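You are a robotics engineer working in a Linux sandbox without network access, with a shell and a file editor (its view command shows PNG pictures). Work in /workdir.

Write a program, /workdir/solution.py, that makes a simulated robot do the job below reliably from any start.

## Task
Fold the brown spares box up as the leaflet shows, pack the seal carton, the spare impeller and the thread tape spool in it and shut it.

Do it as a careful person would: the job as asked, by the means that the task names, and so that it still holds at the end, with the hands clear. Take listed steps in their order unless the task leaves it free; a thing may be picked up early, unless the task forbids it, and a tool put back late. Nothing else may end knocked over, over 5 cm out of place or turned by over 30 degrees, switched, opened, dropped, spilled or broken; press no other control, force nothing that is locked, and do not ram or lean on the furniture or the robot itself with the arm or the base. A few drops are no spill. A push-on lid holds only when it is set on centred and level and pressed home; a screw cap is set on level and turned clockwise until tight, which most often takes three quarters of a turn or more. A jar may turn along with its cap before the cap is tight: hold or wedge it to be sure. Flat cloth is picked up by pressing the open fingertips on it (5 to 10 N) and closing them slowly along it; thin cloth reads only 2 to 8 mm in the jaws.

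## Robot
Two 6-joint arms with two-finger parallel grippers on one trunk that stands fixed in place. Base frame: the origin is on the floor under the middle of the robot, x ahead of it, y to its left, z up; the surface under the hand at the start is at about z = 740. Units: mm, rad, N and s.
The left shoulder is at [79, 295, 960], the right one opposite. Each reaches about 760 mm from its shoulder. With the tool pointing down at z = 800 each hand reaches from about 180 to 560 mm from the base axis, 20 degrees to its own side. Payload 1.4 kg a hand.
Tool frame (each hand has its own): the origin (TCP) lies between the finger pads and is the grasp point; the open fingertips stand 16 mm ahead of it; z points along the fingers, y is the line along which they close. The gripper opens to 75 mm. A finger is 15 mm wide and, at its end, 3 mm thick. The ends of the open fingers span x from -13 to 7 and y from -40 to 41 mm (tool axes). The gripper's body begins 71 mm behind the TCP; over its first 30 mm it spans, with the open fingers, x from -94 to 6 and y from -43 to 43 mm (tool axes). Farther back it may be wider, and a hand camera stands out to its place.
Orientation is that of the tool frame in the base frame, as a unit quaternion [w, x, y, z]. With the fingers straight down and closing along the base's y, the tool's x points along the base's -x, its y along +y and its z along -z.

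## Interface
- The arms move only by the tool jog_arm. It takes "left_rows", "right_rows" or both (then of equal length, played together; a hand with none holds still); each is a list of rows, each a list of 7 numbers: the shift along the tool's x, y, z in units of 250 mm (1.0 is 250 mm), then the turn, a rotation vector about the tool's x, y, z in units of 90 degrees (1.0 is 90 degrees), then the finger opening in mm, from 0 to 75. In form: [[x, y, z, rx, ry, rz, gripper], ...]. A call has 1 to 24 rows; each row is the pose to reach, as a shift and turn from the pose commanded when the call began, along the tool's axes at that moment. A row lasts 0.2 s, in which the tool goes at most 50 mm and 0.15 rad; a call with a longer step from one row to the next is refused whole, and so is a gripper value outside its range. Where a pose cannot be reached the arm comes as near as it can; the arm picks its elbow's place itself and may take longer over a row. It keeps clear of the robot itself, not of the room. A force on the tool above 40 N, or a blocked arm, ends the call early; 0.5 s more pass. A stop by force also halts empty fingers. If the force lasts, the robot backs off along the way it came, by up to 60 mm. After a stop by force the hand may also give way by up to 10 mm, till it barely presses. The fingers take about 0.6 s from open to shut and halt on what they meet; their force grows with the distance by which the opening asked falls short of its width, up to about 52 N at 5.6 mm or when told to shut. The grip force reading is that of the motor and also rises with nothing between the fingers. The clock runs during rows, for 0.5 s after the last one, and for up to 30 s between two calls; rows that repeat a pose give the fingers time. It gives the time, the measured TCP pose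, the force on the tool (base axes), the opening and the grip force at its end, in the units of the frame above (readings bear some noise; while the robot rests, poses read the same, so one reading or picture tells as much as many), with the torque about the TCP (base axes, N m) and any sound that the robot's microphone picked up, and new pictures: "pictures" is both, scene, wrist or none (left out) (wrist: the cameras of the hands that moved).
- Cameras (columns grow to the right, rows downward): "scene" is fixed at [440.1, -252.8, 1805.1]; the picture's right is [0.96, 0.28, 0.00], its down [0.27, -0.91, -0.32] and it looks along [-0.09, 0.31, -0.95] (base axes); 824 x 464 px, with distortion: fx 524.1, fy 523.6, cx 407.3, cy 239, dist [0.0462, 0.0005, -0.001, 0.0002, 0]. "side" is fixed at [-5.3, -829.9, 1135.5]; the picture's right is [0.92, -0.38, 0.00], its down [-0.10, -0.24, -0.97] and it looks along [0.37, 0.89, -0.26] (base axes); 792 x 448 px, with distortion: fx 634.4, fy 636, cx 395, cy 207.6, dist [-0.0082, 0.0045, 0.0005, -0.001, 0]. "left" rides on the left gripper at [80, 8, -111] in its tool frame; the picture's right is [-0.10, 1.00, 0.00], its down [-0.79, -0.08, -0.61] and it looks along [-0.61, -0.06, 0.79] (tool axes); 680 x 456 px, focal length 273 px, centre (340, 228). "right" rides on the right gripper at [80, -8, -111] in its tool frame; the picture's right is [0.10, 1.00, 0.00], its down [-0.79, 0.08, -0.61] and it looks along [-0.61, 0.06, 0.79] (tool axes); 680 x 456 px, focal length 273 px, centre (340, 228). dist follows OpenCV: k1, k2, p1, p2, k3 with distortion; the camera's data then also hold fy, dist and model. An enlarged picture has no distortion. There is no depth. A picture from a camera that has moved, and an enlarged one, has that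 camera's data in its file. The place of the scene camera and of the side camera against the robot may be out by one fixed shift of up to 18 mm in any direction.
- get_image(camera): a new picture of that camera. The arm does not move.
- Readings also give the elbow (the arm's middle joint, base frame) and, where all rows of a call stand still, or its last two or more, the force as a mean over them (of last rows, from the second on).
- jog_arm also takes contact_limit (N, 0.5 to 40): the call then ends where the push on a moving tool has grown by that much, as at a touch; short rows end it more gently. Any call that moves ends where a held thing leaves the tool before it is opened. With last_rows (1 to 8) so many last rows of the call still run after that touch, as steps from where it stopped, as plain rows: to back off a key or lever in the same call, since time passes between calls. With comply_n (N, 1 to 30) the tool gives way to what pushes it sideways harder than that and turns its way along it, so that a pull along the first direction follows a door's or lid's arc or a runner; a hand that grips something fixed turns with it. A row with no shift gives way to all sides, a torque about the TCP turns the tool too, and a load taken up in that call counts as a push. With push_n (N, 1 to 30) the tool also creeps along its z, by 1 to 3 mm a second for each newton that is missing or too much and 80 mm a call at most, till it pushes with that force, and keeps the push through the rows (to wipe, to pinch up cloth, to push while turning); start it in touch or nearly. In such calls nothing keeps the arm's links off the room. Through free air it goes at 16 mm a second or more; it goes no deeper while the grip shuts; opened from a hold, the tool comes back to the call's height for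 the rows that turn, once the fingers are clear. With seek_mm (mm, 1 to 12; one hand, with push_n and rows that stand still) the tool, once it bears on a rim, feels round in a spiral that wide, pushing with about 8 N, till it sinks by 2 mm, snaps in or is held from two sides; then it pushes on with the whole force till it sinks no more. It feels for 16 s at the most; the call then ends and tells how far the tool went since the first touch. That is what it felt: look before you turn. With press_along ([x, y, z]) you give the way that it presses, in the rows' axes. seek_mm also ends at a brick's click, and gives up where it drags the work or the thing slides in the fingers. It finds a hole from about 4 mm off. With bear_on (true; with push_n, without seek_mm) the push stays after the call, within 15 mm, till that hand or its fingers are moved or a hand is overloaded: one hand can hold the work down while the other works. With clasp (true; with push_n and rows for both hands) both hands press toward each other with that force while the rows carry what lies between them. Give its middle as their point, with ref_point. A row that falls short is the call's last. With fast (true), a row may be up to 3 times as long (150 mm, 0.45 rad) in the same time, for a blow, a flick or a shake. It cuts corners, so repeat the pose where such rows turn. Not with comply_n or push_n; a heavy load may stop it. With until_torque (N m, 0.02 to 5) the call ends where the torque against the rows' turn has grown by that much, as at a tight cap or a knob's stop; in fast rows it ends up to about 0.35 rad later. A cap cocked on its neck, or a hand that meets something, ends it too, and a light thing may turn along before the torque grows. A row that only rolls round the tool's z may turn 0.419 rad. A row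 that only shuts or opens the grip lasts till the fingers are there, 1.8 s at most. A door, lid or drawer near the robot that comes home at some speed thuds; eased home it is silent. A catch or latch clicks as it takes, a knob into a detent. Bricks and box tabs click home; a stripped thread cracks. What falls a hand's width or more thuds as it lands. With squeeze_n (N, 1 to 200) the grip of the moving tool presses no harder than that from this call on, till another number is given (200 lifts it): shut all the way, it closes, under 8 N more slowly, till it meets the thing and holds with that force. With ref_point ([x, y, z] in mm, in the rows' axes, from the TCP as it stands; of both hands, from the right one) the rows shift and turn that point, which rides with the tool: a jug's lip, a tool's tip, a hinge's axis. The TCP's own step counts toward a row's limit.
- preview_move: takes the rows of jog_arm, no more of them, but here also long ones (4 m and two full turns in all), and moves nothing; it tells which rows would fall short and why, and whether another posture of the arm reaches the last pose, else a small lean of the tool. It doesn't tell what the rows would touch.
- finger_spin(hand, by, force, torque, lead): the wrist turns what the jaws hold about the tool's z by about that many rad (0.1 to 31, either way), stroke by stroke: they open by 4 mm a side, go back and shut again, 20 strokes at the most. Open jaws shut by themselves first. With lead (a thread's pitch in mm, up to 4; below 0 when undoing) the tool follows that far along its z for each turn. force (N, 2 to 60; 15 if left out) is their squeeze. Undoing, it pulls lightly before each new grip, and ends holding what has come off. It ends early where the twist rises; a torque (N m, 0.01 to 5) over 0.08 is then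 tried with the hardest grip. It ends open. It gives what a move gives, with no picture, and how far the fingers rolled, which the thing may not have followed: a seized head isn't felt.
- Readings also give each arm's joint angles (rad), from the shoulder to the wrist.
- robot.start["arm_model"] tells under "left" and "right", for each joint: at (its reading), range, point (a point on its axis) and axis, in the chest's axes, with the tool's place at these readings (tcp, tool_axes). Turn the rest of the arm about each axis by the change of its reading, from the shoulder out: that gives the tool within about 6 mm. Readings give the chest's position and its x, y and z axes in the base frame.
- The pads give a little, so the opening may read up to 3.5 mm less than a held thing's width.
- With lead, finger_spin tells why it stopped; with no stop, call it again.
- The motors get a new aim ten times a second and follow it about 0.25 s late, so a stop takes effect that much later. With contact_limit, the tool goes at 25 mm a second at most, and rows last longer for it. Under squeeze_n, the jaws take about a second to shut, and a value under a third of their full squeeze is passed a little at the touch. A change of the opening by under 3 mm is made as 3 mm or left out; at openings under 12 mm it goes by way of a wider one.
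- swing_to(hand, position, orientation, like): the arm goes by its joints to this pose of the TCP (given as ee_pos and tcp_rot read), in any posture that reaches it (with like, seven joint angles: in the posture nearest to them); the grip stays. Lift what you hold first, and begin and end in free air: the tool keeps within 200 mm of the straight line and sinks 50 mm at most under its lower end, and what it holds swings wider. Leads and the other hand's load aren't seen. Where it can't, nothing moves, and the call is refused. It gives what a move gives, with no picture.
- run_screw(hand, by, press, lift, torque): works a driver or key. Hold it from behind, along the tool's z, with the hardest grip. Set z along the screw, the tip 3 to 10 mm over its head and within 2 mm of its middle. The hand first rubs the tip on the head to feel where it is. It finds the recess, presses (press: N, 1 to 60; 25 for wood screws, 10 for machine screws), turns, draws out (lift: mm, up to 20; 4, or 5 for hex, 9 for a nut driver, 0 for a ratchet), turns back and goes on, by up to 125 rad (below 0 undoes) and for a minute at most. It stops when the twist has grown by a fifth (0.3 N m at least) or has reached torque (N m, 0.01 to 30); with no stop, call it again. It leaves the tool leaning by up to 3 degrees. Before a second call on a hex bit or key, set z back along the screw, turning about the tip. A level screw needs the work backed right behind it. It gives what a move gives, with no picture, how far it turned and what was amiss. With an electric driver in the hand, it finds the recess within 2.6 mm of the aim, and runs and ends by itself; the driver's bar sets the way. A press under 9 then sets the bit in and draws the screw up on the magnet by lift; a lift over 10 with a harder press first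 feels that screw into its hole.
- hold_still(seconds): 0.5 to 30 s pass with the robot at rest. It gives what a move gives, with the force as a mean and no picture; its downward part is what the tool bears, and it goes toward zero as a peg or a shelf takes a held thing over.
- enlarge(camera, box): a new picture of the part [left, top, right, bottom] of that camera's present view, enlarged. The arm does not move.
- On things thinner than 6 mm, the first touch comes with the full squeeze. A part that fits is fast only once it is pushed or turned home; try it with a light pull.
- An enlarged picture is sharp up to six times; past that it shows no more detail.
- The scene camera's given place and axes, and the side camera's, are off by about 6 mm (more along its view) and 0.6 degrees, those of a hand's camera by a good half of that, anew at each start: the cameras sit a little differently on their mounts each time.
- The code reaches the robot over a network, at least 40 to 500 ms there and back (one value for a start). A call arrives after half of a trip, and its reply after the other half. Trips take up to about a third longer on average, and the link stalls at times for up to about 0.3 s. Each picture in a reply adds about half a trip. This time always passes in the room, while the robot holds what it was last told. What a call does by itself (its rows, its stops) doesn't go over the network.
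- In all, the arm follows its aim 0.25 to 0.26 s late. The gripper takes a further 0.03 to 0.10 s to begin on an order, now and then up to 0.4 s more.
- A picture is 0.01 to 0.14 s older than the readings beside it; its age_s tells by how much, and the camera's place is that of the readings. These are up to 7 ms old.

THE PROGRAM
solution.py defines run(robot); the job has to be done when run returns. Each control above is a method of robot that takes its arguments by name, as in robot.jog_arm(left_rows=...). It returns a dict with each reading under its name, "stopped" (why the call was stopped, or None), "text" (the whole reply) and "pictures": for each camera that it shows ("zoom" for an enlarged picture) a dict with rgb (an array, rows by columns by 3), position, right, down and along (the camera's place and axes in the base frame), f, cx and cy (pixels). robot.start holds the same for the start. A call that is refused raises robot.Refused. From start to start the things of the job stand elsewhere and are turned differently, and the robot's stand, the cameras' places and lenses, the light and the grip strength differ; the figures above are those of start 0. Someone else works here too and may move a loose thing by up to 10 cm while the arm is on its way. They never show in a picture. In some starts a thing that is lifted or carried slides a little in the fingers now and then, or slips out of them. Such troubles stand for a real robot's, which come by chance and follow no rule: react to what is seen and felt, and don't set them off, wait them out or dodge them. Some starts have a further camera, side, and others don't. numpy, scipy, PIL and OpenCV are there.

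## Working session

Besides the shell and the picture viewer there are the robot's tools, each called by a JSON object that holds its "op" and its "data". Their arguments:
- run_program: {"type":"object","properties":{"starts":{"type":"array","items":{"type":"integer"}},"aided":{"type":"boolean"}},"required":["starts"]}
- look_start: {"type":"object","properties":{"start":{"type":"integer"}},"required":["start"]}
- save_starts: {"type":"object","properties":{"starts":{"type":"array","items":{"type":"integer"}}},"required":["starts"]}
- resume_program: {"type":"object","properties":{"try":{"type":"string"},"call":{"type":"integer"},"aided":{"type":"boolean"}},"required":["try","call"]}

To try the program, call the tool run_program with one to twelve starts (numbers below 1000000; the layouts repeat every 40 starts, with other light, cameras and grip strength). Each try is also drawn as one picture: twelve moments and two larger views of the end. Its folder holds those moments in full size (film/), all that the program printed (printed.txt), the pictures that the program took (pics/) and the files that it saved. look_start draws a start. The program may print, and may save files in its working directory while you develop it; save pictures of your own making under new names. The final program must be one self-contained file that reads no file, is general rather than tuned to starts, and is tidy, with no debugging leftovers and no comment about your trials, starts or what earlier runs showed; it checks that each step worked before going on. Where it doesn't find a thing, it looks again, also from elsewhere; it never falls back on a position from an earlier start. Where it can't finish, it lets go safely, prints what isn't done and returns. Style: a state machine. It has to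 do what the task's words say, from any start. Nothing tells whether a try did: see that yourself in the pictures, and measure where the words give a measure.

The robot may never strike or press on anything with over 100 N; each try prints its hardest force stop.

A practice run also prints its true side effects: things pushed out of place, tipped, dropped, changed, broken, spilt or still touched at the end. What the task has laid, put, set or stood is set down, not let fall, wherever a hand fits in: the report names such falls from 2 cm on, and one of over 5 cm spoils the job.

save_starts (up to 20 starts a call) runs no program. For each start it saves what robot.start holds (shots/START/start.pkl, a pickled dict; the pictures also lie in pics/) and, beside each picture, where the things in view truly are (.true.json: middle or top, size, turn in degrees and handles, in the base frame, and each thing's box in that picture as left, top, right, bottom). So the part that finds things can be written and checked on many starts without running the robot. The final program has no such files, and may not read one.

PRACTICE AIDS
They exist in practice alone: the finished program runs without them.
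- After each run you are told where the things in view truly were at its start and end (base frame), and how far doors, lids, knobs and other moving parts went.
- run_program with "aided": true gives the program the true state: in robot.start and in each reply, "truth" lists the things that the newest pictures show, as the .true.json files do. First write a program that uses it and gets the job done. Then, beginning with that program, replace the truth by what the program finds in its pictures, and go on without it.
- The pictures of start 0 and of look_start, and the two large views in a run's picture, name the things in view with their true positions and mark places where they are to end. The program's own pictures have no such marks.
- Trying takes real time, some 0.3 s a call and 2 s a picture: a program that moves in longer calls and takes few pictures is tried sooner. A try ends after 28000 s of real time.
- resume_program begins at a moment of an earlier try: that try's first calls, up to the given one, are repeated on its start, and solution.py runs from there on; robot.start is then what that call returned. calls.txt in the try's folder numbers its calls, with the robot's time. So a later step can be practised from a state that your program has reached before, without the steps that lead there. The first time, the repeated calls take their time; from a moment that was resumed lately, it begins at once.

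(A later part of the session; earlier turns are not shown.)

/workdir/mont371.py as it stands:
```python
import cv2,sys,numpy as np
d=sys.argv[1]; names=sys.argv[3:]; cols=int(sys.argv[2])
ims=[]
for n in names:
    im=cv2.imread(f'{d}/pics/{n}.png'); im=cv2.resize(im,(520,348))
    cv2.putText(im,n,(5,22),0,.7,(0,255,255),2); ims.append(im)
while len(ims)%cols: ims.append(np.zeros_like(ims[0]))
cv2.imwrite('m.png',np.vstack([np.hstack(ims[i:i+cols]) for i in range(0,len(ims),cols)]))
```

{"op": "run_program", "data": {"starts": [369,370,373,375,359,372], "aided": true}}

```text
start 369: the program ran to its end; ended at 1697 s after 692 calls; force stops 0; side effects: none; picture: runs/133_start369/film.png
truly, at the start (base frame, mm): brown spares box middle [478.0, -11.0, 741.0], turned -10.0 degrees; seal carton middle [544.0, -282.0, 752.0], turned 18.0 degrees; brown spares box inside top [478.0, -9.0, 743.0], turned -10.0 degrees; spare impeller middle [428.0, -281.0, 751.0], turned -50.0 degrees; thread tape spool middle [641.0, -167.0, 749.0], turned -95.0 degrees; brown spares box left side middle [366.0, 10.0, 741.0], turned to -0.0 degrees (shut 90.0, open 0.0); brown spares box left back ear middle [382.0, 101.0, 741.0], turned to 0.0 degrees (shut 90.0, open 0.0); brown spares box left front ear middle [349.0, -81.0, 741.0], turned to -0.0 degrees (shut 90.0, open 0.0); brown spares box inner wall middle [450.0, -164.0, 741.0], turned to -0.0 degrees (shut 90.0, open 0.0); brown spares box left lid wing middle [410.0, 191.0, 741.0], turned to 0.0 degrees (shut 90.0, open 0.0); brown spares box wall top middle [456.0, -134.0, 741.0], turned to -0.0 degrees (shut 90.0, open 0.0); brown spares box front wall middle [461.0, -103.0, 741.0],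 turned to -0.0 degrees (shut 90.0, open 0.0); brown spares box back wall middle [495.0, 82.0, 741.0], turned to -0.0 degrees (shut 90.0, open 0.0); brown spares box lid middle [511.0, 170.0, 741.0], turned to -0.0 degrees (shut 90.0, open 0.0); brown spares box right front ear middle [574.0, -122.0, 741.0], turned to -0.0 degrees (shut 90.0, open 0.0); brown spares box lid flap middle [526.0, 253.0, 741.0], turned to -0.0 degrees (shut 90.0, open 0.0)
truly, at the end (base frame, mm): brown spares box middle [432.0, 39.0, 741.0], turned -159.0 degrees; seal carton middle [477.0, 72.0, 755.0], turned 111.0 degrees; brown spares box inside top [433.0, 37.0, 743.0], turned -159.0 degrees; spare impeller middle [448.0, 22.0, 754.0], turned 92.0 degrees; thread tape spool middle [388.0, 39.0, 752.0], turned 177.0 degrees; brown spares box wall top middle [409.0, 98.0, 797.0], turned to 80.1 degrees (shut 90.0, open 0.0); brown spares box front wall middle [408.0, 101.0, 769.0], turned to 89.6 degrees (shut 90.0, open 0.0); brown spares box right front ear middle [356.0, 78.0, 769.0], turned to 89.6 degrees (shut 90.0, open 0.0); brown spares box inner wall middle [411.0, 95.0, 771.0], turned to 99.0 degrees (shut 90.0, open 0.0); brown spares box left front ear middle [463.0, 118.0, 769.0], turned to 89.6 degrees (shut 90.0, open 0.0); brown spares box lid flap middle [412.0, 90.0, 769.0], turned to 85.4 degrees (shut 90.0, open 0.0)
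truly, parts that move: brown spares box left side turns from 90 (shut) to 0 (open) degrees: -0 at the start, -0 to 147 on the way, 88.7 at the end; brown spares box left back ear turns from 90 (shut) to 0 (open) degrees: 0 at the start, -25.5 to 148 on the way, 90 at the end; brown spares box left front ear turns from 90 (shut) to 0 (open) degrees: -0 at the start, -25.2 to 147.3 on the way, 89.6 at the end; brown spares box inner wall turns from 90 (shut) to 0 (open) degrees: -0 at the start, -0.3 to 109.1 on the way, 99 at the end; brown spares box left lid wing turns from 90 (shut) to 0 (open) degrees: 0 at the start, 0 to 149.6 on the way, 88.4 at the end; brown spares box wall top turns from 90 (shut) to 0 (open) degrees: -0 at the start, -1.2 to 98 on the way, 80.1 at the end; brown spares box front wall turns from 90 (shut) to 0 (open) degrees: -0 at the start, -1.5 to 90.5 on the way, 89.6 at the end; brown spares box back wall turns from 90 (shut) to 0 (open) degrees: -0 at the start, -1.3 to 90.4 on the way, 87.8 at the end
practice: impeller deliberately put at (-44, -16)
reseat spare impeller from [-41. -13.   0.]
  now at [-9. 21.  0.]
pack seal carton with the impeller at [-8.62581718 21.14249246  0.        ]
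pack thread tape spool with the impeller at [-8.48561842 20.38987316  0.        ]
pack thread tape spool with the impeller at [-8.48561842 20.38987316  0.        ]
reseat seal carton from [-58. -13.   0.]
  now at [-50. -13.   0.]
The box is folded, packed and shut.

start 370: the program ran to its end; ended at 1573 s after 622 calls; force stops 0; side effects: none; picture: runs/133_start370/film.png
truly, at the start (base frame, mm): brown spares box middle [392.0, -16.0, 741.0], turned 45.0 degrees; seal carton middle [253.0, -260.0, 752.0], turned 23.0 degrees; brown spares box inside top [391.0, -15.0, 743.0], turned 45.0 degrees; spare impeller middle [469.0, -253.0, 751.0], turned -74.0 degrees; thread tape spool middle [620.0, -203.0, 749.0], turned -129.0 degrees; brown spares box left front ear middle [377.0, -162.0, 741.0], turned to -0.0 degrees (shut 90.0, open 0.0); brown spares box back wall middle [326.0, 50.0, 741.0], turned to -0.0 degrees (shut 90.0, open 0.0); brown spares box lid middle [263.0, 113.0, 741.0], turned to -0.0 degrees (shut 90.0, open 0.0); brown spares box left lid wing middle [188.0, 43.0, 741.0], turned to 0.0 degrees (shut 90.0, open 0.0); brown spares box left back ear middle [246.0, -31.0, 741.0], turned to 0.0 degrees (shut 90.0, open 0.0); brown spares box left side middle [311.0, -97.0, 741.0], turned to -0.0 degrees (shut 90.0, open 0.0); brown spares box lid flap middle [203.0, 173.0, 741.0], turned to 0.0 degrees (shut 90.0, open 0.0); brown spares box right lid wing middle [333.0, 188.0, 741.0], turned to 0.0 degrees (shut 90.0, open 0.0); brown spares box right back ear middle [407.0, 130.0, 741.0], turned to 0.0 degrees (shut 90.0, open 0.0); brown spares box front wall middle [459.0, -83.0, 741.0], turned to -0.0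 degrees (shut 90.0, open 0.0); brown spares box wall top middle [481.0, -105.0, 741.0], turned to -0.0 degrees (shut 90.0, open 0.0)
truly, at the end (base frame, mm): brown spares box middle [384.0, 43.0, 741.0], turned -10.0 degrees; seal carton middle [332.0, 40.0, 755.0], turned 79.0 degrees; brown spares box inside top [384.0, 45.0, 743.0], turned -10.0 degrees; spare impeller middle [388.0, 66.0, 754.0], turned 6.0 degrees; thread tape spool middle [422.0, 25.0, 752.0], turned -139.0 degrees; brown spares box left back ear middle [339.0, 116.0, 769.0], turned to 89.5 degrees (shut 90.0, open 0.0); brown spares box back wall middle [396.0, 110.0, 769.0], turned to 87.8 degrees (shut 90.0, open 0.0); brown spares box left lid wing middle [303.0, 63.0, 774.0], turned to 88.2 degrees (shut 90.0, open 0.0); brown spares box left side middle [298.0, 59.0, 769.0], turned to 89.7 degrees (shut 90.0, open 0.0)
truly, parts that move: brown spares box left front ear turns from 90 (shut) to 0 (open) degrees: -0 at the start, -21.9 to 147.7 on the way, 89.6 at the end; brown spares box back wall turns from 90 (shut) to 0 (open) degrees: -0 at the start, -1.3 to 90.4 on the way, 87.8 at the end; brown spares box lid turns from 90 (shut) to 0 (open) degrees: -0 at the start, -2.8 to 94.3 on the way, 94.3 at the end; brown spares box left lid wing turns from 90 (shut) to 0 (open) degrees: 0 at the start, 0 to 148.3 on the way, 88.2 at the end; brown spares box left back ear turns from 90 (shut) to 0 (open) degrees: 0 at the start, -22.1 to 147.7 on the way, 89.5 at the end; brown spares box left side turns from 90 (shut) to 0 (open) degrees: -0 at the start, -0 to 145.8 on the way, 89.7 at the end; brown spares box lid flap turns from 90 (shut) to 0 (open) degrees: 0 at the start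, 0 to 120.6 on the way, 85.5 at the end; brown spares box right lid wing turns from 90 (shut) to 0 (open) degrees: 0 at the start, 0 to 149.4 on the way, 88.8 at the end
practice: impeller deliberately put at (-46, -20)
reseat spare impeller from [-46. -18.   0.]
  now at [ 3. -5.  0.]
reseat spare impeller from [ 3. -5.  0.]
  now at [-2. 21.  0.]
pack seal carton with the impeller at [-2.15610368 21.47174942  0.        ]
pack thread tape spool with the impeller at [-2.47389462 17.95320495  0.        ]
The box is folded, packed and shut.

start 373: the program ran to its end; ended at 2597 s after 1067 calls; force stops 0; side effects: none; picture: runs/133_start373/film.png
truly, at the start (base frame, mm): brown spares box middle [406.0, 45.0, 741.0], turned 13.0 degrees; seal carton middle [405.0, -351.0, 752.0], turned 149.0 degrees; brown spares box inside top [406.0, 47.0, 743.0], turned 13.0 degrees; spare impeller middle [544.0, -158.0, 751.0], turned 3.0 degrees; thread tape spool middle [392.0, -239.0, 749.0], turned 73.0 degrees; brown spares box left side middle [295.0, 19.0, 741.0], turned to -0.0 degrees (shut 90.0, open 0.0); brown spares box left back ear middle [274.0, 109.0, 741.0], turned to 0.0 degrees (shut 90.0, open 0.0); brown spares box left front ear middle [317.0, -71.0, 741.0], turned to -0.0 degrees (shut 90.0, open 0.0); brown spares box back wall middle [385.0, 137.0, 741.0], turned to -0.0 degrees (shut 90.0, open 0.0); brown spares box left lid wing middle [264.0, 203.0, 741.0], turned to 0.0 degrees (shut 90.0, open 0.0); brown spares box inner wall middle [442.0, -106.0, 741.0], turned to -0.0 degrees (shut 90.0, open 0.0); brown spares box front wall middle [428.0, -47.0, 741.0], turned to -0.0 degrees (shut 90.0, open 0.0);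 brown spares box lid middle [364.0, 224.0, 741.0], turned to -0.0 degrees (shut 90.0, open 0.0); brown spares box wall top middle [435.0, -77.0, 741.0], turned to -0.0 degrees (shut 90.0, open 0.0); brown spares box right side middle [517.0, 71.0, 741.0], turned to -0.0 degrees (shut 90.0, open 0.0); brown spares box right back ear middle [496.0, 161.0, 741.0], turned to 0.0 degrees (shut 90.0, open 0.0)
truly, at the end (base frame, mm): brown spares box middle [444.0, 61.0, 741.0], turned -14.0 degrees; seal carton middle [391.0, 65.0, 755.0], turned 75.0 degrees; brown spares box inside top [444.0, 63.0, 743.0], turned -14.0 degrees; spare impeller middle [448.0, 92.0, 754.0], turned 18.0 degrees; thread tape spool middle [486.0, 36.0, 752.0], turned 147.0 degrees; brown spares box left lid wing middle [387.0, 177.0, 850.0], turned to 88.4 degrees (shut 90.0, open 0.0); brown spares box lid flap middle [471.0, 169.0, 913.0], turned to 73.9 degrees (shut 90.0, open 0.0); brown spares box lid middle [472.0, 175.0, 842.0], turned to 29.2 degrees (shut 90.0, open 0.0); brown spares box left back ear middle [403.0, 138.0, 770.0], turned to 87.9 degrees (shut 90.0, open 0.0); brown spares box back wall middle [464.0, 144.0, 762.0], turned to 47.7 degrees (shut 90.0, open 0.0); brown spares box left side middle [359.0, 82.0, 769.0], turned to 88.6 degrees (shut 90.0, open 0.0)
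truly, parts that move: brown spares box left side turns from 90 (shut) to 0 (open) degrees: -0 at the start, -0 to 145.1 on the way, 88.6 at the end; brown spares box left back ear turns from 90 (shut) to 0 (open) degrees: 0 at the start, -20.2 to 147.8 on the way, 87.9 at the end; brown spares box left front ear turns from 90 (shut) to 0 (open) degrees: -0 at the start, -19.9 to 148.3 on the way, 89.6 at the end; brown spares box back wall turns from 90 (shut) to 0 (open) degrees: -0 at the start, -1.4 to 90.4 on the way, 47.7 at the end; brown spares box left lid wing turns from 90 (shut) to 0 (open) degrees: 0 at the start, 0 to 149.3 on the way, 88.4 at the end; brown spares box inner wall turns from 90 (shut) to 0 (open) degrees: -0 at the start, -0 to 109.4 on the way, 101.1 at the end; brown spares box front wall turns from 90 (shut) to 0 (open) degrees: -0 at the start, -1.8 to 90.5 on the way, 89.6 at the end; brown spares box lid turns from 90 (shut) to 0 (open) degrees: -0 at the start, -2.8 to 54.3 on the way, 29.2 at the end
practice: impeller deliberately put at (44, -16)
reseat spare impeller from [ 47. -17.   0.]
  now at [-8. -5.  0.]
reseat spare impeller from [-8. -5.  0.]
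  now at [-4. 30.  0.]
pack seal carton with the impeller at [-4.39010603 30.19117968  0.        ]
pack thread tape spool with the impeller at [-5.92349774 25.77171377  0.        ]
While shutting the lid: a wing does not go in.
While shutting the lid: a wing does not go in.
While shutting the lid: a wing does not go in.
While shutting the lid: a wing does not go in.
While shutting the lid: a wing does not go in.
While shutting the lid: a wing does not go in.
While shutting the lid: a wing does not go in.
Not done: shutting the lid

start 375: the program ran to its end; ended at 1447 s after 583 calls; force stops 0; side effects: none; picture: runs/133_start375/film.png
truly, at the start (base frame, mm): brown spares box middle [422.0, 42.0, 741.0], turned 34.0 degrees; seal carton middle [326.0, -178.0, 752.0], turned -99.0 degrees; brown spares box inside top [421.0, 43.0, 743.0], turned 34.0 degrees; spare impeller middle [545.0, -195.0, 751.0], turned -108.0 degrees; thread tape spool middle [392.0, -341.0, 749.0], turned 55.0 degrees; brown spares box left back ear middle [276.0, 56.0, 741.0], turned to 0.0 degrees (shut 90.0, open 0.0); brown spares box left side middle [327.0, -21.0, 741.0], turned to -0.0 degrees (shut 90.0, open 0.0); brown spares box left lid wing middle [234.0, 140.0, 741.0], turned to 0.0 degrees (shut 90.0, open 0.0); brown spares box back wall middle [370.0, 120.0, 741.0], turned to -0.0 degrees (shut 90.0, open 0.0); brown spares box left front ear middle [378.0, -99.0, 741.0], turned to -0.0 degrees (shut 90.0, open 0.0); brown spares box lid middle [321.0, 194.0, 741.0], turned to -0.0 degrees (shut 90.0, open 0.0); brown spares box front wall middle [474.0, -37.0, 741.0], turned to -0.0 degrees (shut 90.0, open 0.0); brown spares box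 wall top middle [491.0, -63.0, 741.0], turned to -0.0 degrees (shut 90.0, open 0.0); brown spares box lid flap middle [275.0, 265.0, 741.0], turned to -0.0 degrees (shut 90.0, open 0.0); brown spares box right back ear middle [466.0, 182.0, 741.0], turned to 0.0 degrees (shut 90.0, open 0.0); brown spares box right side middle [518.0, 105.0, 741.0], turned to -0.0 degrees (shut 90.0, open 0.0)
truly, at the end (base frame, mm): brown spares box middle [454.0, 9.0, 741.0], turned -13.0 degrees; seal carton middle [399.0, 11.0, 755.0], turned -106.0 degrees; brown spares box inside top [455.0, 11.0, 743.0], turned -13.0 degrees; spare impeller middle [455.0, 40.0, 754.0], turned 149.0 degrees; thread tape spool middle [494.0, -15.0, 752.0], turned 117.0 degrees; brown spares box left back ear middle [413.0, 84.0, 769.0], turned to 89.5 degrees (shut 90.0, open 0.0)
truly, parts that move: brown spares box left back ear turns from 90 (shut) to 0 (open) degrees: 0 at the start, -24.3 to 147.7 on the way, 89.5 at the end; brown spares box left side turns from 90 (shut) to 0 (open) degrees: -0 at the start, -0 to 146.6 on the way, 89.7 at the end; brown spares box left lid wing turns from 90 (shut) to 0 (open) degrees: 0 at the start, 0 to 148.6 on the way, 88.2 at the end; brown spares box back wall turns from 90 (shut) to 0 (open) degrees: -0 at the start, -0.8 to 90.4 on the way, 87.8 at the end; brown spares box left front ear turns from 90 (shut) to 0 (open) degrees: -0 at the start, -24 to 148.1 on the way, 89.6 at the end; brown spares box lid turns from 90 (shut) to 0 (open) degrees: -0 at the start, -2.7 to 94.4 on the way, 94.4 at the end; brown spares box front wall turns from 90 (shut) to 0 (open) degrees: -0 at the start, -0.4 to 90.4 on the way, 89.6 at the end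; brown spares box wall top turns from 90 (shut) to 0 (open) degrees: -0 at the start, -1.3 to 97.7 on the way, 80.3 at the end
practice: impeller deliberately put at (0, -22)
reseat spare impeller from [ -2. -21.   0.]
  now at [-6. 31.  0.]
pack seal carton with the impeller at [-5.87726913 31.40179626  0.        ]
pack thread tape spool with the impeller at [-8.28625472 25.65351103  0.        ]
The box is folded, packed and shut.

start 359: the program ran to its end; ended at 1873 s after 709 calls; force stops 0; side effects: none; picture: runs/133_start359/film.png
truly, at the start (base frame, mm): brown spares box middle [456.0, 173.0, 741.0], turned 8.0 degrees; seal carton middle [354.0, -123.0, 752.0], turned 108.0 degrees; brown spares box inside top [456.0, 175.0, 743.0], turned 8.0 degrees; spare impeller middle [515.0, -71.0, 751.0], turned 11.0 degrees; thread tape spool middle [687.0, -180.0, 749.0], turned 145.0 degrees; brown spares box left side middle [343.0, 157.0, 741.0], turned to -0.0 degrees (shut 90.0, open 0.0); brown spares box left back ear middle [330.0, 248.0, 741.0], turned to 0.0 degrees (shut 90.0, open 0.0); brown spares box left front ear middle [356.0, 65.0, 741.0], turned to -0.0 degrees (shut 90.0, open 0.0); brown spares box back wall middle [442.0, 267.0, 741.0], turned to -0.0 degrees (shut 90.0, open 0.0); brown spares box front wall middle [469.0, 80.0, 741.0], turned to -0.0 degrees (shut 90.0, open 0.0); brown spares box wall top middle [474.0, 49.0, 741.0], turned to -0.0 degrees (shut 90.0, open 0.0); brown spares box left lid wing middle [328.0, 343.0, 741.0], turned to 0.0 degrees (shut 90.0, open 0.0); brown spares box lid middle [429.0, 355.0, 741.0], turned to -0.0 degrees (shut 90.0, open 0.0); brown spares box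 inner wall middle [478.0, 19.0, 741.0], turned to -0.0 degrees (shut 90.0, open 0.0); brown spares box right side middle [569.0, 190.0, 741.0], turned to -0.0 degrees (shut 90.0, open 0.0); brown spares box right back ear middle [555.0, 281.0, 741.0], turned to 0.0 degrees (shut 90.0, open 0.0)
truly, at the end (base frame, mm): brown spares box middle [404.0, 100.0, 741.0], turned -149.0 degrees; seal carton middle [444.0, 136.0, 755.0], turned 124.0 degrees; brown spares box inside top [405.0, 98.0, 743.0], turned -149.0 degrees; spare impeller middle [421.0, 87.0, 754.0], turned 102.0 degrees; thread tape spool middle [361.0, 88.0, 752.0], turned -69.0 degrees; brown spares box wall top middle [371.0, 154.0, 797.0], turned to 80.4 degrees (shut 90.0, open 0.0); brown spares box left front ear middle [420.0, 183.0, 769.0], turned to 89.6 degrees (shut 90.0, open 0.0); brown spares box front wall middle [369.0, 157.0, 769.0], turned to 89.6 degrees (shut 90.0, open 0.0); brown spares box inner wall middle [373.0, 151.0, 771.0], turned to 98.7 degrees (shut 90.0, open 0.0); brown spares box lid flap middle [375.0, 147.0, 768.0], turned to 85.3 degrees (shut 90.0, open 0.0); brown spares box right front ear middle [322.0, 124.0, 769.0], turned to 89.6 degrees (shut 90.0, open 0.0); brown spares box lid middle [407.0, 94.0, 794.0], turned to 94.5 degrees (shut 90.0, open 0.0); brown spares box left side middle [478.0, 144.0, 769.0], turned to 89.7 degrees (shut 90.0, open 0.0); brown spares box left lid wing middle [477.0, 138.0, 773.0], turned to 88.5 degrees (shut 90.0, open 0.0)
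truly, parts that move: brown spares box left side turns from 90 (shut) to 0 (open) degrees: -0 at the start, -0 to 145.8 on the way, 89.7 at the end; brown spares box left back ear turns from 90 (shut) to 0 (open) degrees: 0 at the start, -22 to 148.1 on the way, 90 at the end; brown spares box left front ear turns from 90 (shut) to 0 (open) degrees: -0 at the start, -21.7 to 148.1 on the way, 89.6 at the end; brown spares box back wall turns from 90 (shut) to 0 (open) degrees: -0 at the start, -1.4 to 90.4 on the way, 87.8 at the end; brown spares box front wall turns from 90 (shut) to 0 (open) degrees: -0 at the start, -2.6 to 90.5 on the way, 89.6 at the end; brown spares box wall top turns from 90 (shut) to 0 (open) degrees: -0 at the start, -1.3 to 97.7 on the way, 80.4 at the end; brown spares box left lid wing turns from 90 (shut) to 0 (open) degrees: 0 at the start, 0 to 149.5 on the way, 88.5 at the end; brown spares box lid turns from 90 (shut) to 0 (open) degrees: -0 at the start, -3.9 to 94.5 on the way, 94.5 at the end
practice: impeller deliberately put at (44, -16)
reseat spare impeller from [ 44. -14.   0.]
  now at [-8. 23.  0.]
pack seal carton with the impeller at [-8.48954648 22.99820224  0.        ]
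pack thread tape spool with the impeller at [-9.65196776 19.40679912  0.        ]
pack thread tape spool with the impeller at [-9.65196776 19.40679912  0.        ]
While packing the parts: the thread tape spool is not between the fingers.
pack thread tape spool with the impeller at [-9.65196776 19.40679912  0.        ]
The box is folded, packed and shut.

start 372: the program ran to its end; ended at 1715 s after 611 calls; force stops 0; side effects: none; picture: runs/133_start372/film.png
truly, at the start (base frame, mm): brown spares box middle [494.0, 212.0, 741.0], turned -156.0 degrees; seal carton middle [372.0, -157.0, 752.0], turned -131.0 degrees; brown spares box inside top [495.0, 210.0, 743.0], turned -156.0 degrees; spare impeller middle [493.0, -242.0, 751.0], turned 109.0 degrees; thread tape spool middle [380.0, -46.0, 749.0], turned 3.0 degrees; brown spares box right side middle [389.0, 166.0, 741.0], turned to -0.0 degrees (shut 90.0, open 0.0); brown spares box right lid wing middle [475.0, 0.0, 741.0], turned to 0.0 degrees (shut 90.0, open 0.0); brown spares box right front ear middle [353.0, 251.0, 741.0], turned to -0.0 degrees (shut 90.0, open 0.0); brown spares box right back ear middle [427.0, 81.0, 741.0], turned to 0.0 degrees (shut 90.0, open 0.0); brown spares box front wall middle [456.0, 298.0, 741.0], turned to -0.0 degrees (shut 90.0, open 0.0); brown spares box wall top middle [444.0, 326.0, 741.0], turned to -0.0 degrees (shut 90.0, open 0.0); brown spares box lid middle [567.0, 44.0, 741.0], turned to -0.0 degrees (shut 90.0, open 0.0); brown spares box back wall middle [532.0, 125.0, 741.0], turned to -0.0 degrees (shut 90.0, open 0.0); brown spares box inner wall middle [432.0, 354.0, 741.0], turned to -0.0 degrees (shut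 90.0, open 0.0); brown spares box lid flap middle [601.0, -34.0, 741.0], turned to -0.0 degrees (shut 90.0, open 0.0); brown spares box left side middle [599.0, 257.0, 741.0], turned to -0.0 degrees (shut 90.0, open 0.0)
truly, at the end (base frame, mm): brown spares box middle [360.0, 27.0, 741.0], turned -14.0 degrees; seal carton middle [308.0, 30.0, 755.0], turned -105.0 degrees; brown spares box inside top [361.0, 28.0, 743.0], turned -14.0 degrees; spare impeller middle [360.0, 55.0, 754.0], turned 95.0 degrees; thread tape spool middle [401.0, 6.0, 752.0], turned -56.0 degrees; brown spares box left back ear middle [321.0, 102.0, 769.0], turned to 89.5 degrees (shut 90.0, open 0.0); brown spares box back wall middle [377.0, 92.0, 769.0], turned to 87.8 degrees (shut 90.0, open 0.0)
truly, parts that move: brown spares box right side turns from 90 (shut) to 0 (open) degrees: -0 at the start, -0 to 146.9 on the way, 89.7 at the end; brown spares box right lid wing turns from 90 (shut) to 0 (open) degrees: 0 at the start, 0 to 148.2 on the way, 88.2 at the end; brown spares box right front ear turns from 90 (shut) to 0 (open) degrees: -0 at the start, -25 to 147.4 on the way, 89.6 at the end; brown spares box right back ear turns from 90 (shut) to 0 (open) degrees: 0 at the start, -25.3 to 147.5 on the way, 89.5 at the end; brown spares box front wall turns from 90 (shut) to 0 (open) degrees: -0 at the start, -1 to 90.4 on the way, 89.6 at the end; brown spares box wall top turns from 90 (shut) to 0 (open) degrees: -0 at the start, -1.4 to 97.2 on the way, 79.5 at the end; brown spares box lid turns from 90 (shut) to 0 (open) degrees: -0 at the start, -3.8 to 94.6 on the way, 94.6 at the end; brown spares box back wall turns from 90 (shut) to 0 (open) degrees: -0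 at the start, -1.9 to 90.4 on the way, 87.8 at the end
practice: impeller deliberately put at (0, -22)
reseat spare impeller from [  1. -25.   0.]
  now at [-10.  24.   0.]
pack seal carton with the impeller at [-9.91936672 24.45970794  0.        ]
pack thread tape spool with the impeller at [-9.17758437 22.26192299  0.        ]
The box is folded, packed and shut.
```

```bash
cd /workdir && cp solution.py test_133.py && cp cand_131.py solution.py; ls runs/133_start373/pics/*.png | awk -F/ '{print $NF}' | sed 's/.png//' | awk -F_ '$1>=560' | sort -n | tr '\n' ' '; echo; sed -n '/^class Shut/,/^class Hold/p' cand_131.py; sed -n '/^class Handle/,/^class EarTurn/p' cand_131.py; grep -n -A8 "^def handles" cand_131.py
```

```text
570_right 571_scene 574_right 578_right 579_scene 584_left 607_left 608_scene 613_right 637_right 638_scene 641_right 646_right 651_right 655_right 666_right 667_scene 671_right 676_right 682_right 705_right 707_right 708_scene 709_scene 712_right 716_right 717_scene 722_left 726_left 727_scene 732_right 736_left 755_scene 758_left 763_right 764_scene 766_right 770_right 771_scene 773_right 777_right 778_scene 783_right 787_left 807_scene 810_left 815_right 816_scene 818_right 822_right 823_scene 825_right 829_right 830_scene 835_right 839_left 861_scene 864_left 870_right 871_scene 873_right 877_right 878_scene 880_right 884_right 885_scene 887_right 891_right 892_scene 897_right 901_left 922_scene 924_left 929_right 930_scene 932_right 936_right 937_scene 939_right 943_right 944_scene 946_right 950_right 951_scene 956_right 960_left 979_scene 982_left 987_right 988_scene 990_right 994_right 995_scene 1000_left 1004_left 1005_scene 1011_right 1015_right 1016_scene 1021_right 1025_left 1044_scene 1046_left 1050_right 1051_scene 1053_right 1057_right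 1058_scene 1060_right 1064_right 1065_scene 1070_right 1074_left 1095_scene 1097_left 1102_right 1103_scene 1105_right 1109_right 
class Shut(Way):
    """The jaws straddle the lid's far crease. The rear finger pushes the lid over, the front one bends the flap inward."""

    # the angles of the back wall and of the lid, the hand's tilt toward the front, the opening
    RAISE = np.array([(88, 0, -35, 75), (90, 12, -40, 75)])
    CLOSE = np.array([(90, 12, -40, 75), (90, 12, -40, 56), (90, 12, -31, 46), (90, 12, -21, 34), (90, 13, -19, 32),
                      (90, 44, 12, 32),
                      (89, 74, 40, 32), (90, 74, 25, 44), (90, 76, 5, 58), (90, 93, 0, 60)], float)
    REACH, touches, held = 31, ('lid', 'flap', 'LW', 'RW', 'F', 'T', 'I', 'LF', 'RF'), 4
    SHUT = dict(B=88, lid=94, flap=86)
    outcomes = [dict(B=wall, lid=lid, flap=72)
                for wall, lid in ((22, 0), (50, 0), (55, 20), (60, 45), (84, 62), (87, 80))] + [SHUT]

    def __init__(self, angles, side, lean, u):
        self.start, self.u, self.cost = (angles['B'], angles['lid'], -35, 75), u, 0.3 * abs(lean) + 0.1 * abs(u)
        self.R, self.lower = upright(side * X, lean), 6 * abs(sin(lean))
        self.rear = np.sign(self.R[1, 1])
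        self.raised = panel_points({**angles, 'B': 90, 'lid': 12}, self.touches[:4])
        # a lid that is bent already keeps the wall back
        slack = np.clip(.85 * angles['lid'] - 3, 0, 42) * np.array([-1, 1, 0, 0])
        self.RAISE, self.CLOSE = self.RAISE + slack, self.CLOSE + slack * (np.arange(len(self.CLOSE)) < 5)[:, None]
        self.CLOSE[5, 1:3] += np.clip(angles['lid'] - 26, 0, 22)

    def at(self, wall, lid, tilt, gap, back=0):
        R, t = panel_poses({'B': wall, 'lid': lid})['lid']
        tool, slope = turn(X, rad(tilt)) @ self.R, turn(X, rad(max(wall + lid, 90 + tilt)))
        crease, up = R @ [self.u, 244.5, CARD / 2] + t, turn(X, rad(tilt))[:, 2]
        rear_tip = crease - slope @ [0, self.REACH, CARD / 2] + (self.lower + back) * up
        return rear_tip - self.rear * gap / 2 * tool[:, 1], tool

    def push(self, wall, lid, tilt, gap):
        """The force that turns the lid, and that which keeps the jaws from riding up over the crease."""
        return 1.2 * turn(X, rad(wall + lid))[:, 2] - np.interp(gap, [34, 46], [2.5, 0]) * turn(X, rad(tilt))[:, 2]

    def keys(self):
        return [(self.at(*self.start, 70), 75), *[(self.at(*k), k[3]) for k in (self.start, *self.CLOSE[[0, 4, 5, 6, 9]])],
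                (self.at(*self.CLOSE[-1], 60), 75)]


class PressShut(Shut):
    """The flap is in; the lid only has to go down."""

    def keys(self):
        return [(self.at(*self.CLOSE[-2], 50), 75), (self.at(*self.CLOSE[-1]), 60)]


class Hold(Way):
class Handle(Grasp):
    """A side by which the box is slid. The shutting jaws may bring it up a little, but never leave it leaning inward."""

    def __init__(self, name, angles, flip, lean, rise):
        super().__init__(name, {**angles, name: min(angles[name] + rise, 87)}, flip, lean)
        self.rise = max(self.angles[name] - angles[name], 0)
        self.GAP, self.cost = 36 + 1.2 * self.rise, self.cost + self.rise


def handles(names, angles):
    return [Handle(name, angles, flip, lean, rise) for name in names for flip in (1, -1)
            for lean in (-30, -15, 0, 15, 30, 45, -45)
            for rise in ((0, 11, 22) if angles[name] < 72 else (0,))]


class EarTurn(Grasp):
1437:def handles(names, angles):
1438-    return [Handle(name, angles, flip, lean, rise) for name in names for flip in (1, -1)
1439-            for lean in (-30, -15, 0, 15, 30, 45, -45)
1440-            for rise in ((0, 11, 22) if angles[name] < 72 else (0,))]
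1441-
1442-
1443-class EarTurn(Grasp):
1444-    """The jaws come down already turned a little; shutting them brings the ear there."""
1445-
```

View /workdir/runs/133_start373/film.png

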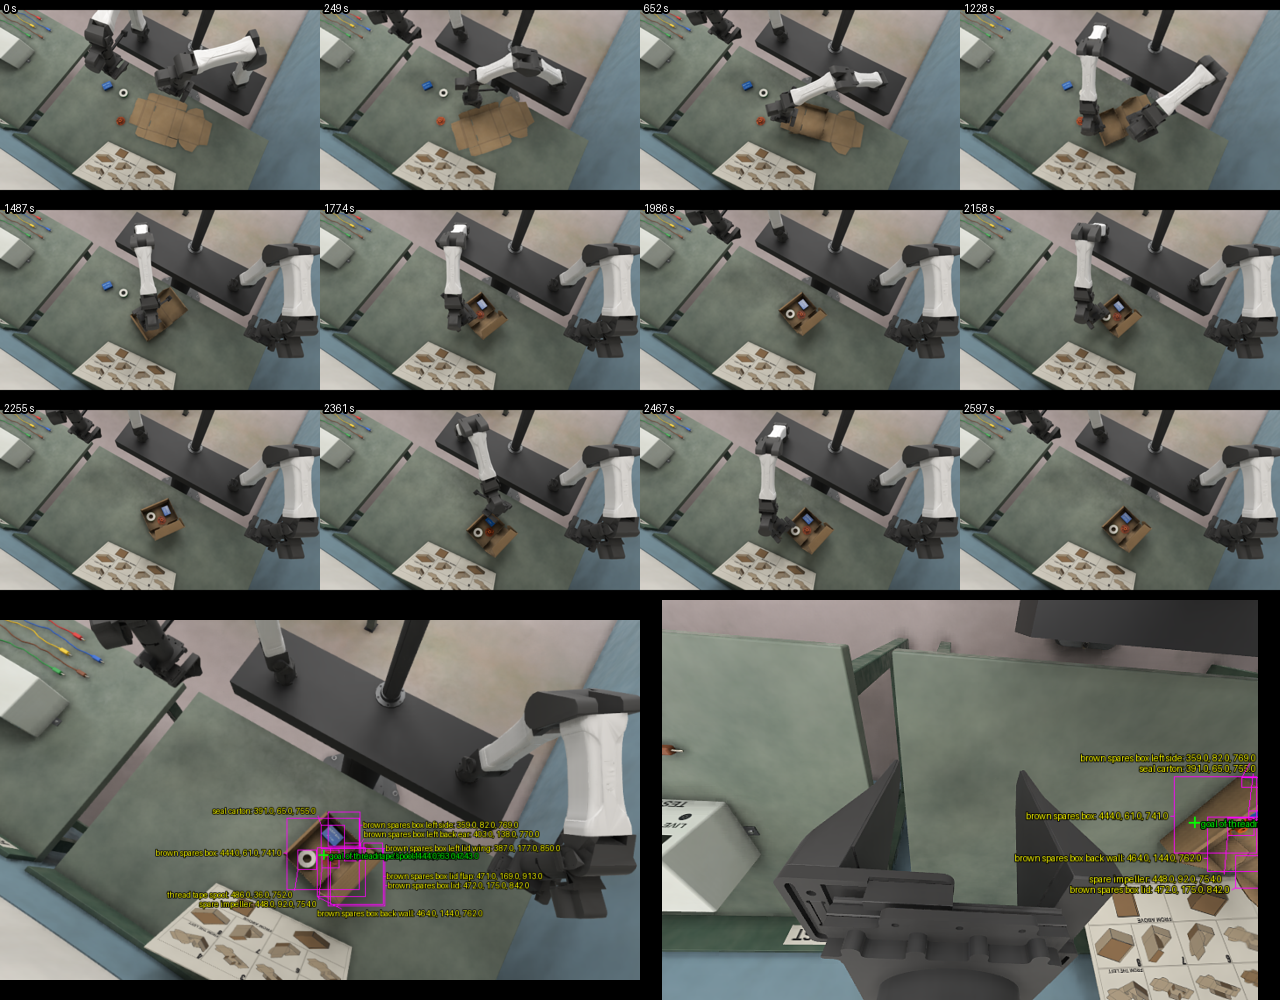

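```bash
cd /workdir && python mont371.py runs/133_start373 3 705_right 726_left 736_left 758_left 763_right 766_right 770_right 773_right 777_right 787_left 1097_left 1102_right
```

```text
(no output)
```

View /workdir/m.png

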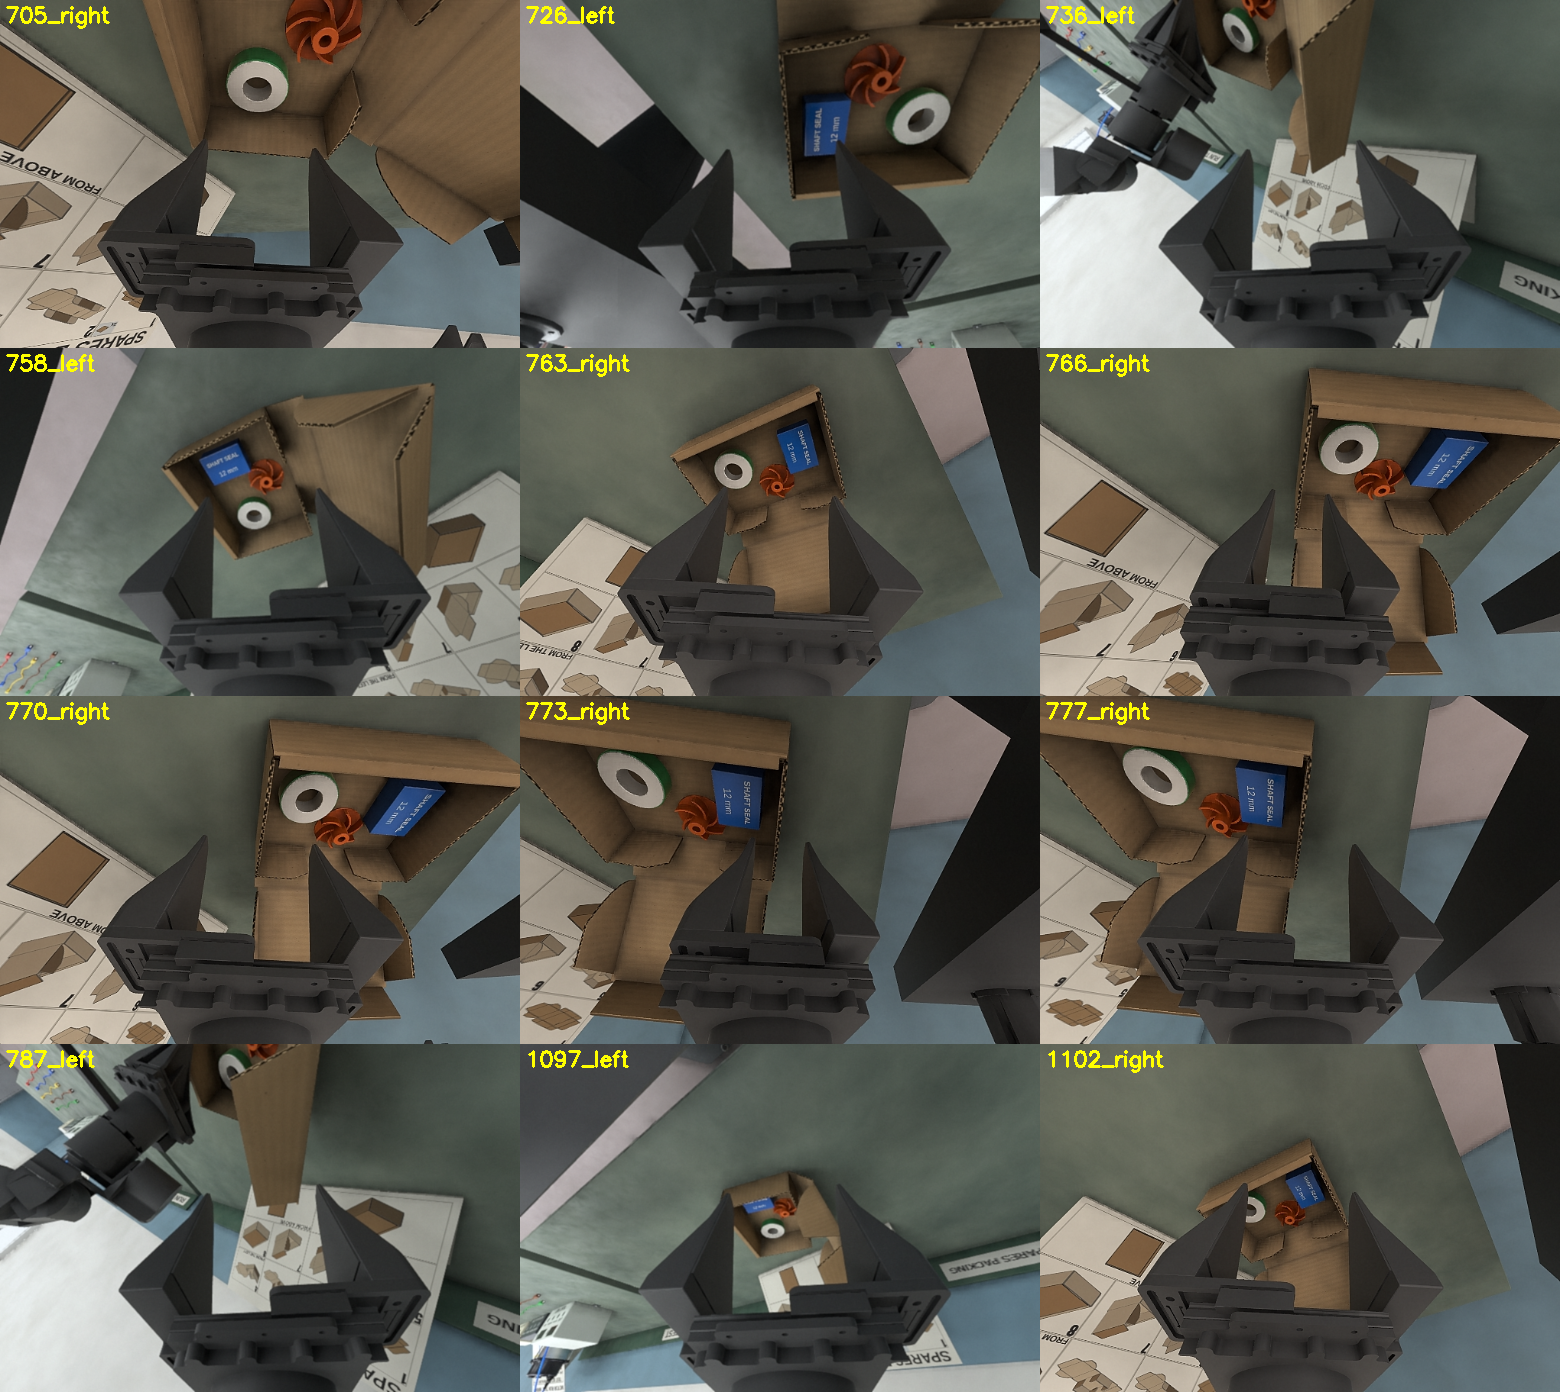

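```bash
cd /workdir && grep -n hold_still runs/133_start373/calls.txt | tail -8; n=$(grep hold_still runs/133_start373/calls.txt | tail -7 | head -1 | cut -d' ' -f1); sed -n "$((n-6)),$((n+20))p" runs/133_start373/calls.txt; sed -n '/def release_wall/,/^    def /p' cand_131.py | head -8; sed -n '/    def park(/,/^    def /p' cand_131.py | head -24
cat > solution.py <<'E'
def run(robot):
    for camera in ('scene', 'left', 'right'):
        r = robot.get_image(camera=camera)
        for t in r.get('truth') or []:
            print(camera, str(t)[:260])
    robot.enlarge(camera='scene', box=[330, 210, 510, 350])
    print(robot.hold_still(seconds=.5)['text'][:900])
E
```

```text
483:483 1296.6 s hold_still
695:695 1701.6 s hold_still
746:746 1824.1 s hold_still
798:798 1950.5 s hold_still
860:860 2089.6 s hold_still
919:919 2222.8 s hold_still
984:984 2400.1 s hold_still
1033:1033 2518.1 s hold_still
689 1685.1 s jog_arm
690 1688.7 s jog_arm
691 1688.9 s get_image
692 1691.5 s jog_arm
693 1694.6 s jog_arm
694 1695.9 s jog_arm
695 1701.6 s hold_still
696 1703.0 s jog_arm
697 1704.1 s jog_arm
698 1705.4 s jog_arm
699 1706.9 s jog_arm
700 1709.6 s jog_arm
701 1715.2 s jog_arm
702 1717.0 s jog_arm
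703 1719.1 s jog_arm
704 1721.2 s jog_arm
705 1722.7 s jog_arm
706 1724.0 s jog_arm
707 1725.9 s jog_arm
708 1728.2 s jog_arm
709 1732.8 s jog_arm
710 1733.0 s get_image
711 1739.0 s jog_arm
712 1741.3 s jog_arm
713 1741.8 s get_image
714 1747.6 s jog_arm
715 1750.2 s jog_arm
    def release_wall(self, hand, way):
        self.rig.move(hand, dict(force=0 * Z), dict(grip=26, rows=4), self.leg(way.pose(32), step=12))

    def raise_back_wall(self):
    def park(self, hand):
        tip, R = self.REST[hand]
        if np.linalg.norm(self.tip(hand)[0] - tip) > 40:
            self.travel(hand, tip, R, 75)

    def dwell(self, seconds):
```

{"op": "resume_program", "data": {"try": "133_start373", "call": 702, "aided": true}}

```text
start 373: the program ran to its end; ended at 1720 s after 5 calls; force stops 0; side effects: sp box lid is still touched; sp box flap is still touched; picture: runs/134_start373/film.png
truly, at the start (base frame, mm): brown spares box middle [406.0, 45.0, 741.0], turned 13.0 degrees; seal carton middle [405.0, -351.0, 752.0], turned 149.0 degrees; brown spares box inside top [406.0, 47.0, 743.0], turned 13.0 degrees; spare impeller middle [544.0, -158.0, 751.0], turned 3.0 degrees; thread tape spool middle [392.0, -239.0, 749.0], turned 73.0 degrees; brown spares box left side middle [295.0, 19.0, 741.0], turned to -0.0 degrees (shut 90.0, open 0.0); brown spares box left back ear middle [274.0, 109.0, 741.0], turned to 0.0 degrees (shut 90.0, open 0.0); brown spares box left front ear middle [317.0, -71.0, 741.0], turned to -0.0 degrees (shut 90.0, open 0.0); brown spares box back wall middle [385.0, 137.0, 741.0], turned to -0.0 degrees (shut 90.0, open 0.0); brown spares box left lid wing middle [264.0, 203.0, 741.0], turned to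 0.0 degrees (shut 90.0, open 0.0); brown spares box inner wall middle [442.0, -106.0, 741.0], turned to -0.0 degrees (shut 90.0, open 0.0); brown spares box front wall middle [428.0, -47.0, 741.0], turned to -0.0 degrees (shut 90.0, open 0.0); brown spares box lid middle [364.0, 224.0, 741.0], turned to -0.0 degrees (shut 90.0, open 0.0); brown spares box wall top middle [435.0, -77.0, 741.0], turned to -0.0 degrees (shut 90.0, open 0.0); brown spares box right side middle [517.0, 71.0, 741.0], turned to -0.0 degrees (shut 90.0, open 0.0); brown spares box right back ear middle [496.0, 161.0, 741.0], turned to 0.0 degrees (shut 90.0, open 0.0)
truly, at the end (base frame, mm): brown spares box middle [385.0, -7.0, 741.0], turned -22.0 degrees; seal carton middle [335.0, 3.0, 755.0], turned 66.0 degrees; brown spares box inside top [385.0, -5.0, 743.0], turned -22.0 degrees; spare impeller middle [392.0, 22.0, 754.0], turned 12.0 degrees; thread tape spool middle [421.0, -35.0, 752.0], turned 142.0 degrees; brown spares box lid flap middle [387.0, 0.0, 896.0], turned to 114.9 degrees (shut 90.0, open 0.0); brown spares box lid middle [401.0, 35.0, 854.0], turned to 19.6 degrees (shut 90.0, open 0.0); brown spares box left lid wing middle [317.0, 47.0, 850.0], turned to 88.7 degrees (shut 90.0, open 0.0); brown spares box right lid wing middle [473.0, -15.0, 850.0], turned to 80.8 degrees (shut 90.0, open 0.0); brown spares box wall top middle [361.0, -66.0, 797.0], turned to 78.9 degrees (shut 90.0, open 0.0); brown spares box back wall middle [409.0, 55.0, 769.0], turned to 90.4 degrees (shut 90.0, open 0.0); brown spares box left back ear middle [354.0, 73.0, 770.0], turned to 90.0 degrees (shut 90.0, open 0.0); brown spares box right back ear middle [462.0, 30.0, 770.0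], turned to 90.0 degrees (shut 90.0, open 0.0); brown spares box left side middle [304.0, 25.0, 769.0], turned to 88.7 degrees (shut 90.0, open 0.0); brown spares box inner wall middle [362.0, -62.0, 771.0], turned to 100.3 degrees (shut 90.0, open 0.0); brown spares box front wall middle [360.0, -69.0, 769.0], turned to 89.6 degrees (shut 90.0, open 0.0)
truly, parts that move: brown spares box left side turns from 90 (shut) to 0 (open) degrees: -0 at the start, -0 to 145.1 on the way, 88.7 at the end; brown spares box left back ear turns from 90 (shut) to 0 (open) degrees: 0 at the start, -20.2 to 147.8 on the way, 90 at the end; brown spares box left front ear turns from 90 (shut) to 0 (open) degrees: -0 at the start, -19.9 to 148.3 on the way, 89.6 at the end; brown spares box back wall turns from 90 (shut) to 0 (open) degrees: -0 at the start, -1.4 to 90.4 on the way, 90.4 at the end; brown spares box left lid wing turns from 90 (shut) to 0 (open) degrees: 0 at the start, 0 to 149.3 on the way, 88.7 at the end; brown spares box inner wall turns from 90 (shut) to 0 (open) degrees: -0 at the start, -0 to 109.4 on the way, 100.3 at the end; brown spares box front wall turns from 90 (shut) to 0 (open) degrees: -0 at the start, -1.8 to 90.5 on the way, 89.6 at the end; brown spares box lid turns from 90 (shut) to 0 (open) degrees: -0 at the start, -2.8 to 19.6 on the way, 19.6 at the end
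, 0.0]}
right {'name': 'brown spares box right lid wing', 'centre': [473.0, -15.0, 850.0], 'handles': [[468.0, -37.0, 857.0]], 'moves': 'turns', 'axis': [0.13, 0.32, -0.94], 'pivot': [477.0, 4.0, 855.0], 'now': 80.8, 'shut_open': [90.0, 0.0]}
right {'name': 'brown spares box wall top', 'centre': [361.0, -66.0, 797.0], 'moves': 'turns', 'axis': [-0.93, 0.37, 0.0], 'pivot': [360.0, -69.0, 796.0], 'now': 78.9, 'shut_open': [90.0, 0.0]}
right {'name': 'brown spares box back wall', 'centre': [409.0, 55.0, 769.0], 'moves': 'turns', 'axis': [0.93, -0.37, 0.0], 'pivot': [409.0, 55.0, 741.0], 'now': 90.4, 'shut_open': [90.0, 0.0]}
right {'name': 'brown spares box left back ear', 'centre': [354.0, 73.0, 770.0], 'handles': [[376.0, 65.0, 759.0]], 'moves': 'turns', 'axis': [0.02, -0.01, -1.0], 'pivot': [327.0, 84.0, 770.0], 'now': 90.0, 'shut_open': [90.0, 0.0]}
right {'name': 'brown spares box right back ear', 'centre': [462.0, 30.0, 770.0], 'handles': [[441.0, 39.0, 766.0]], 'moves': 'turns', 'axis': [0.02, -0.01, 1.0], 'pivot': [489.0, 19.0, 770.0], 'now': 90.0, 'shut_open': [90.0, 0.0]}
right {'name': 'brown spares box left side', 'centre': [304.0, 25.0, 769.0], 'moves': 'turns', 'axis': [0.37, 0.93, 0.0], 'pivot': [304.0, 25.0, 741.0], 'now': 88.7, 'shut_open': [90.0, 0.0]}
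right {'name': 'brown spares box inner wall', 'centre': [362.0, -62.0, 771.0], 'handles': [[363.0, -62.0, 752.0]], 'moves': 'turns', 'axis': [-0.93, 0.37, 0.0], 'pivot': [362.0, -63.0, 798.0], 'now': 100.3, 'shut_open': [90.0, 0.0]}
right {'name': 'brown spares box front wall', 'centre': [360.0, -69.0, 769.0], 'moves': 'turns', 'axis': [-0.93, 0.37, 0.0], 'pivot': [360.0, -69.0, 741.0], 'now': 89.6, 'shut_open': [90.0, 0.0]}
time: 1719.5
left_ee_pos: [387.9, 24.7, 904.5]
left_tcp_rot: [0.159, 0.18, 0.948, -0.209]
left_wrist_force: [0.1, 1.2, 3.1]
left_mean force: [-0.91, 0.68, 2.53]
left_moment: [-0.08, -0.05, -0.01]
left_finger_gap: 27.9
left_gripper_force: 1.7
left_joint angles: [0.572, 0.379, 0.0, 1.733, 0.564, 1.309, 0.258]
left_elbow: [159.0, 236.1, 1205.0]
right_ee_pos: [238.2, -473.3, 976.3]
right_tcp_rot: [-0.026, 0.0, 0.999, 0.036]
right_wrist_force: [1.2, -0.8, -0.4]
right_mean force: [0.9, -0.48, 0.1]
right_moment: [0.01, -0.05, 0.0]
right_finger_gap: 74.9
right_gripper_force: 0.0
right_joint angles: [-0.675, 0.113, 0.0, 1.731, 1.381, 1.548, -0.675]
right_elbow: [99.1, -331.0, 1221.9]
chest position: [0.0, -0.1, 960.1]
chest axes: [[1.0, 0.0, 0.0], [0.0, 1.0, 0.0], [0.0, 0.0, 1.0]]
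```

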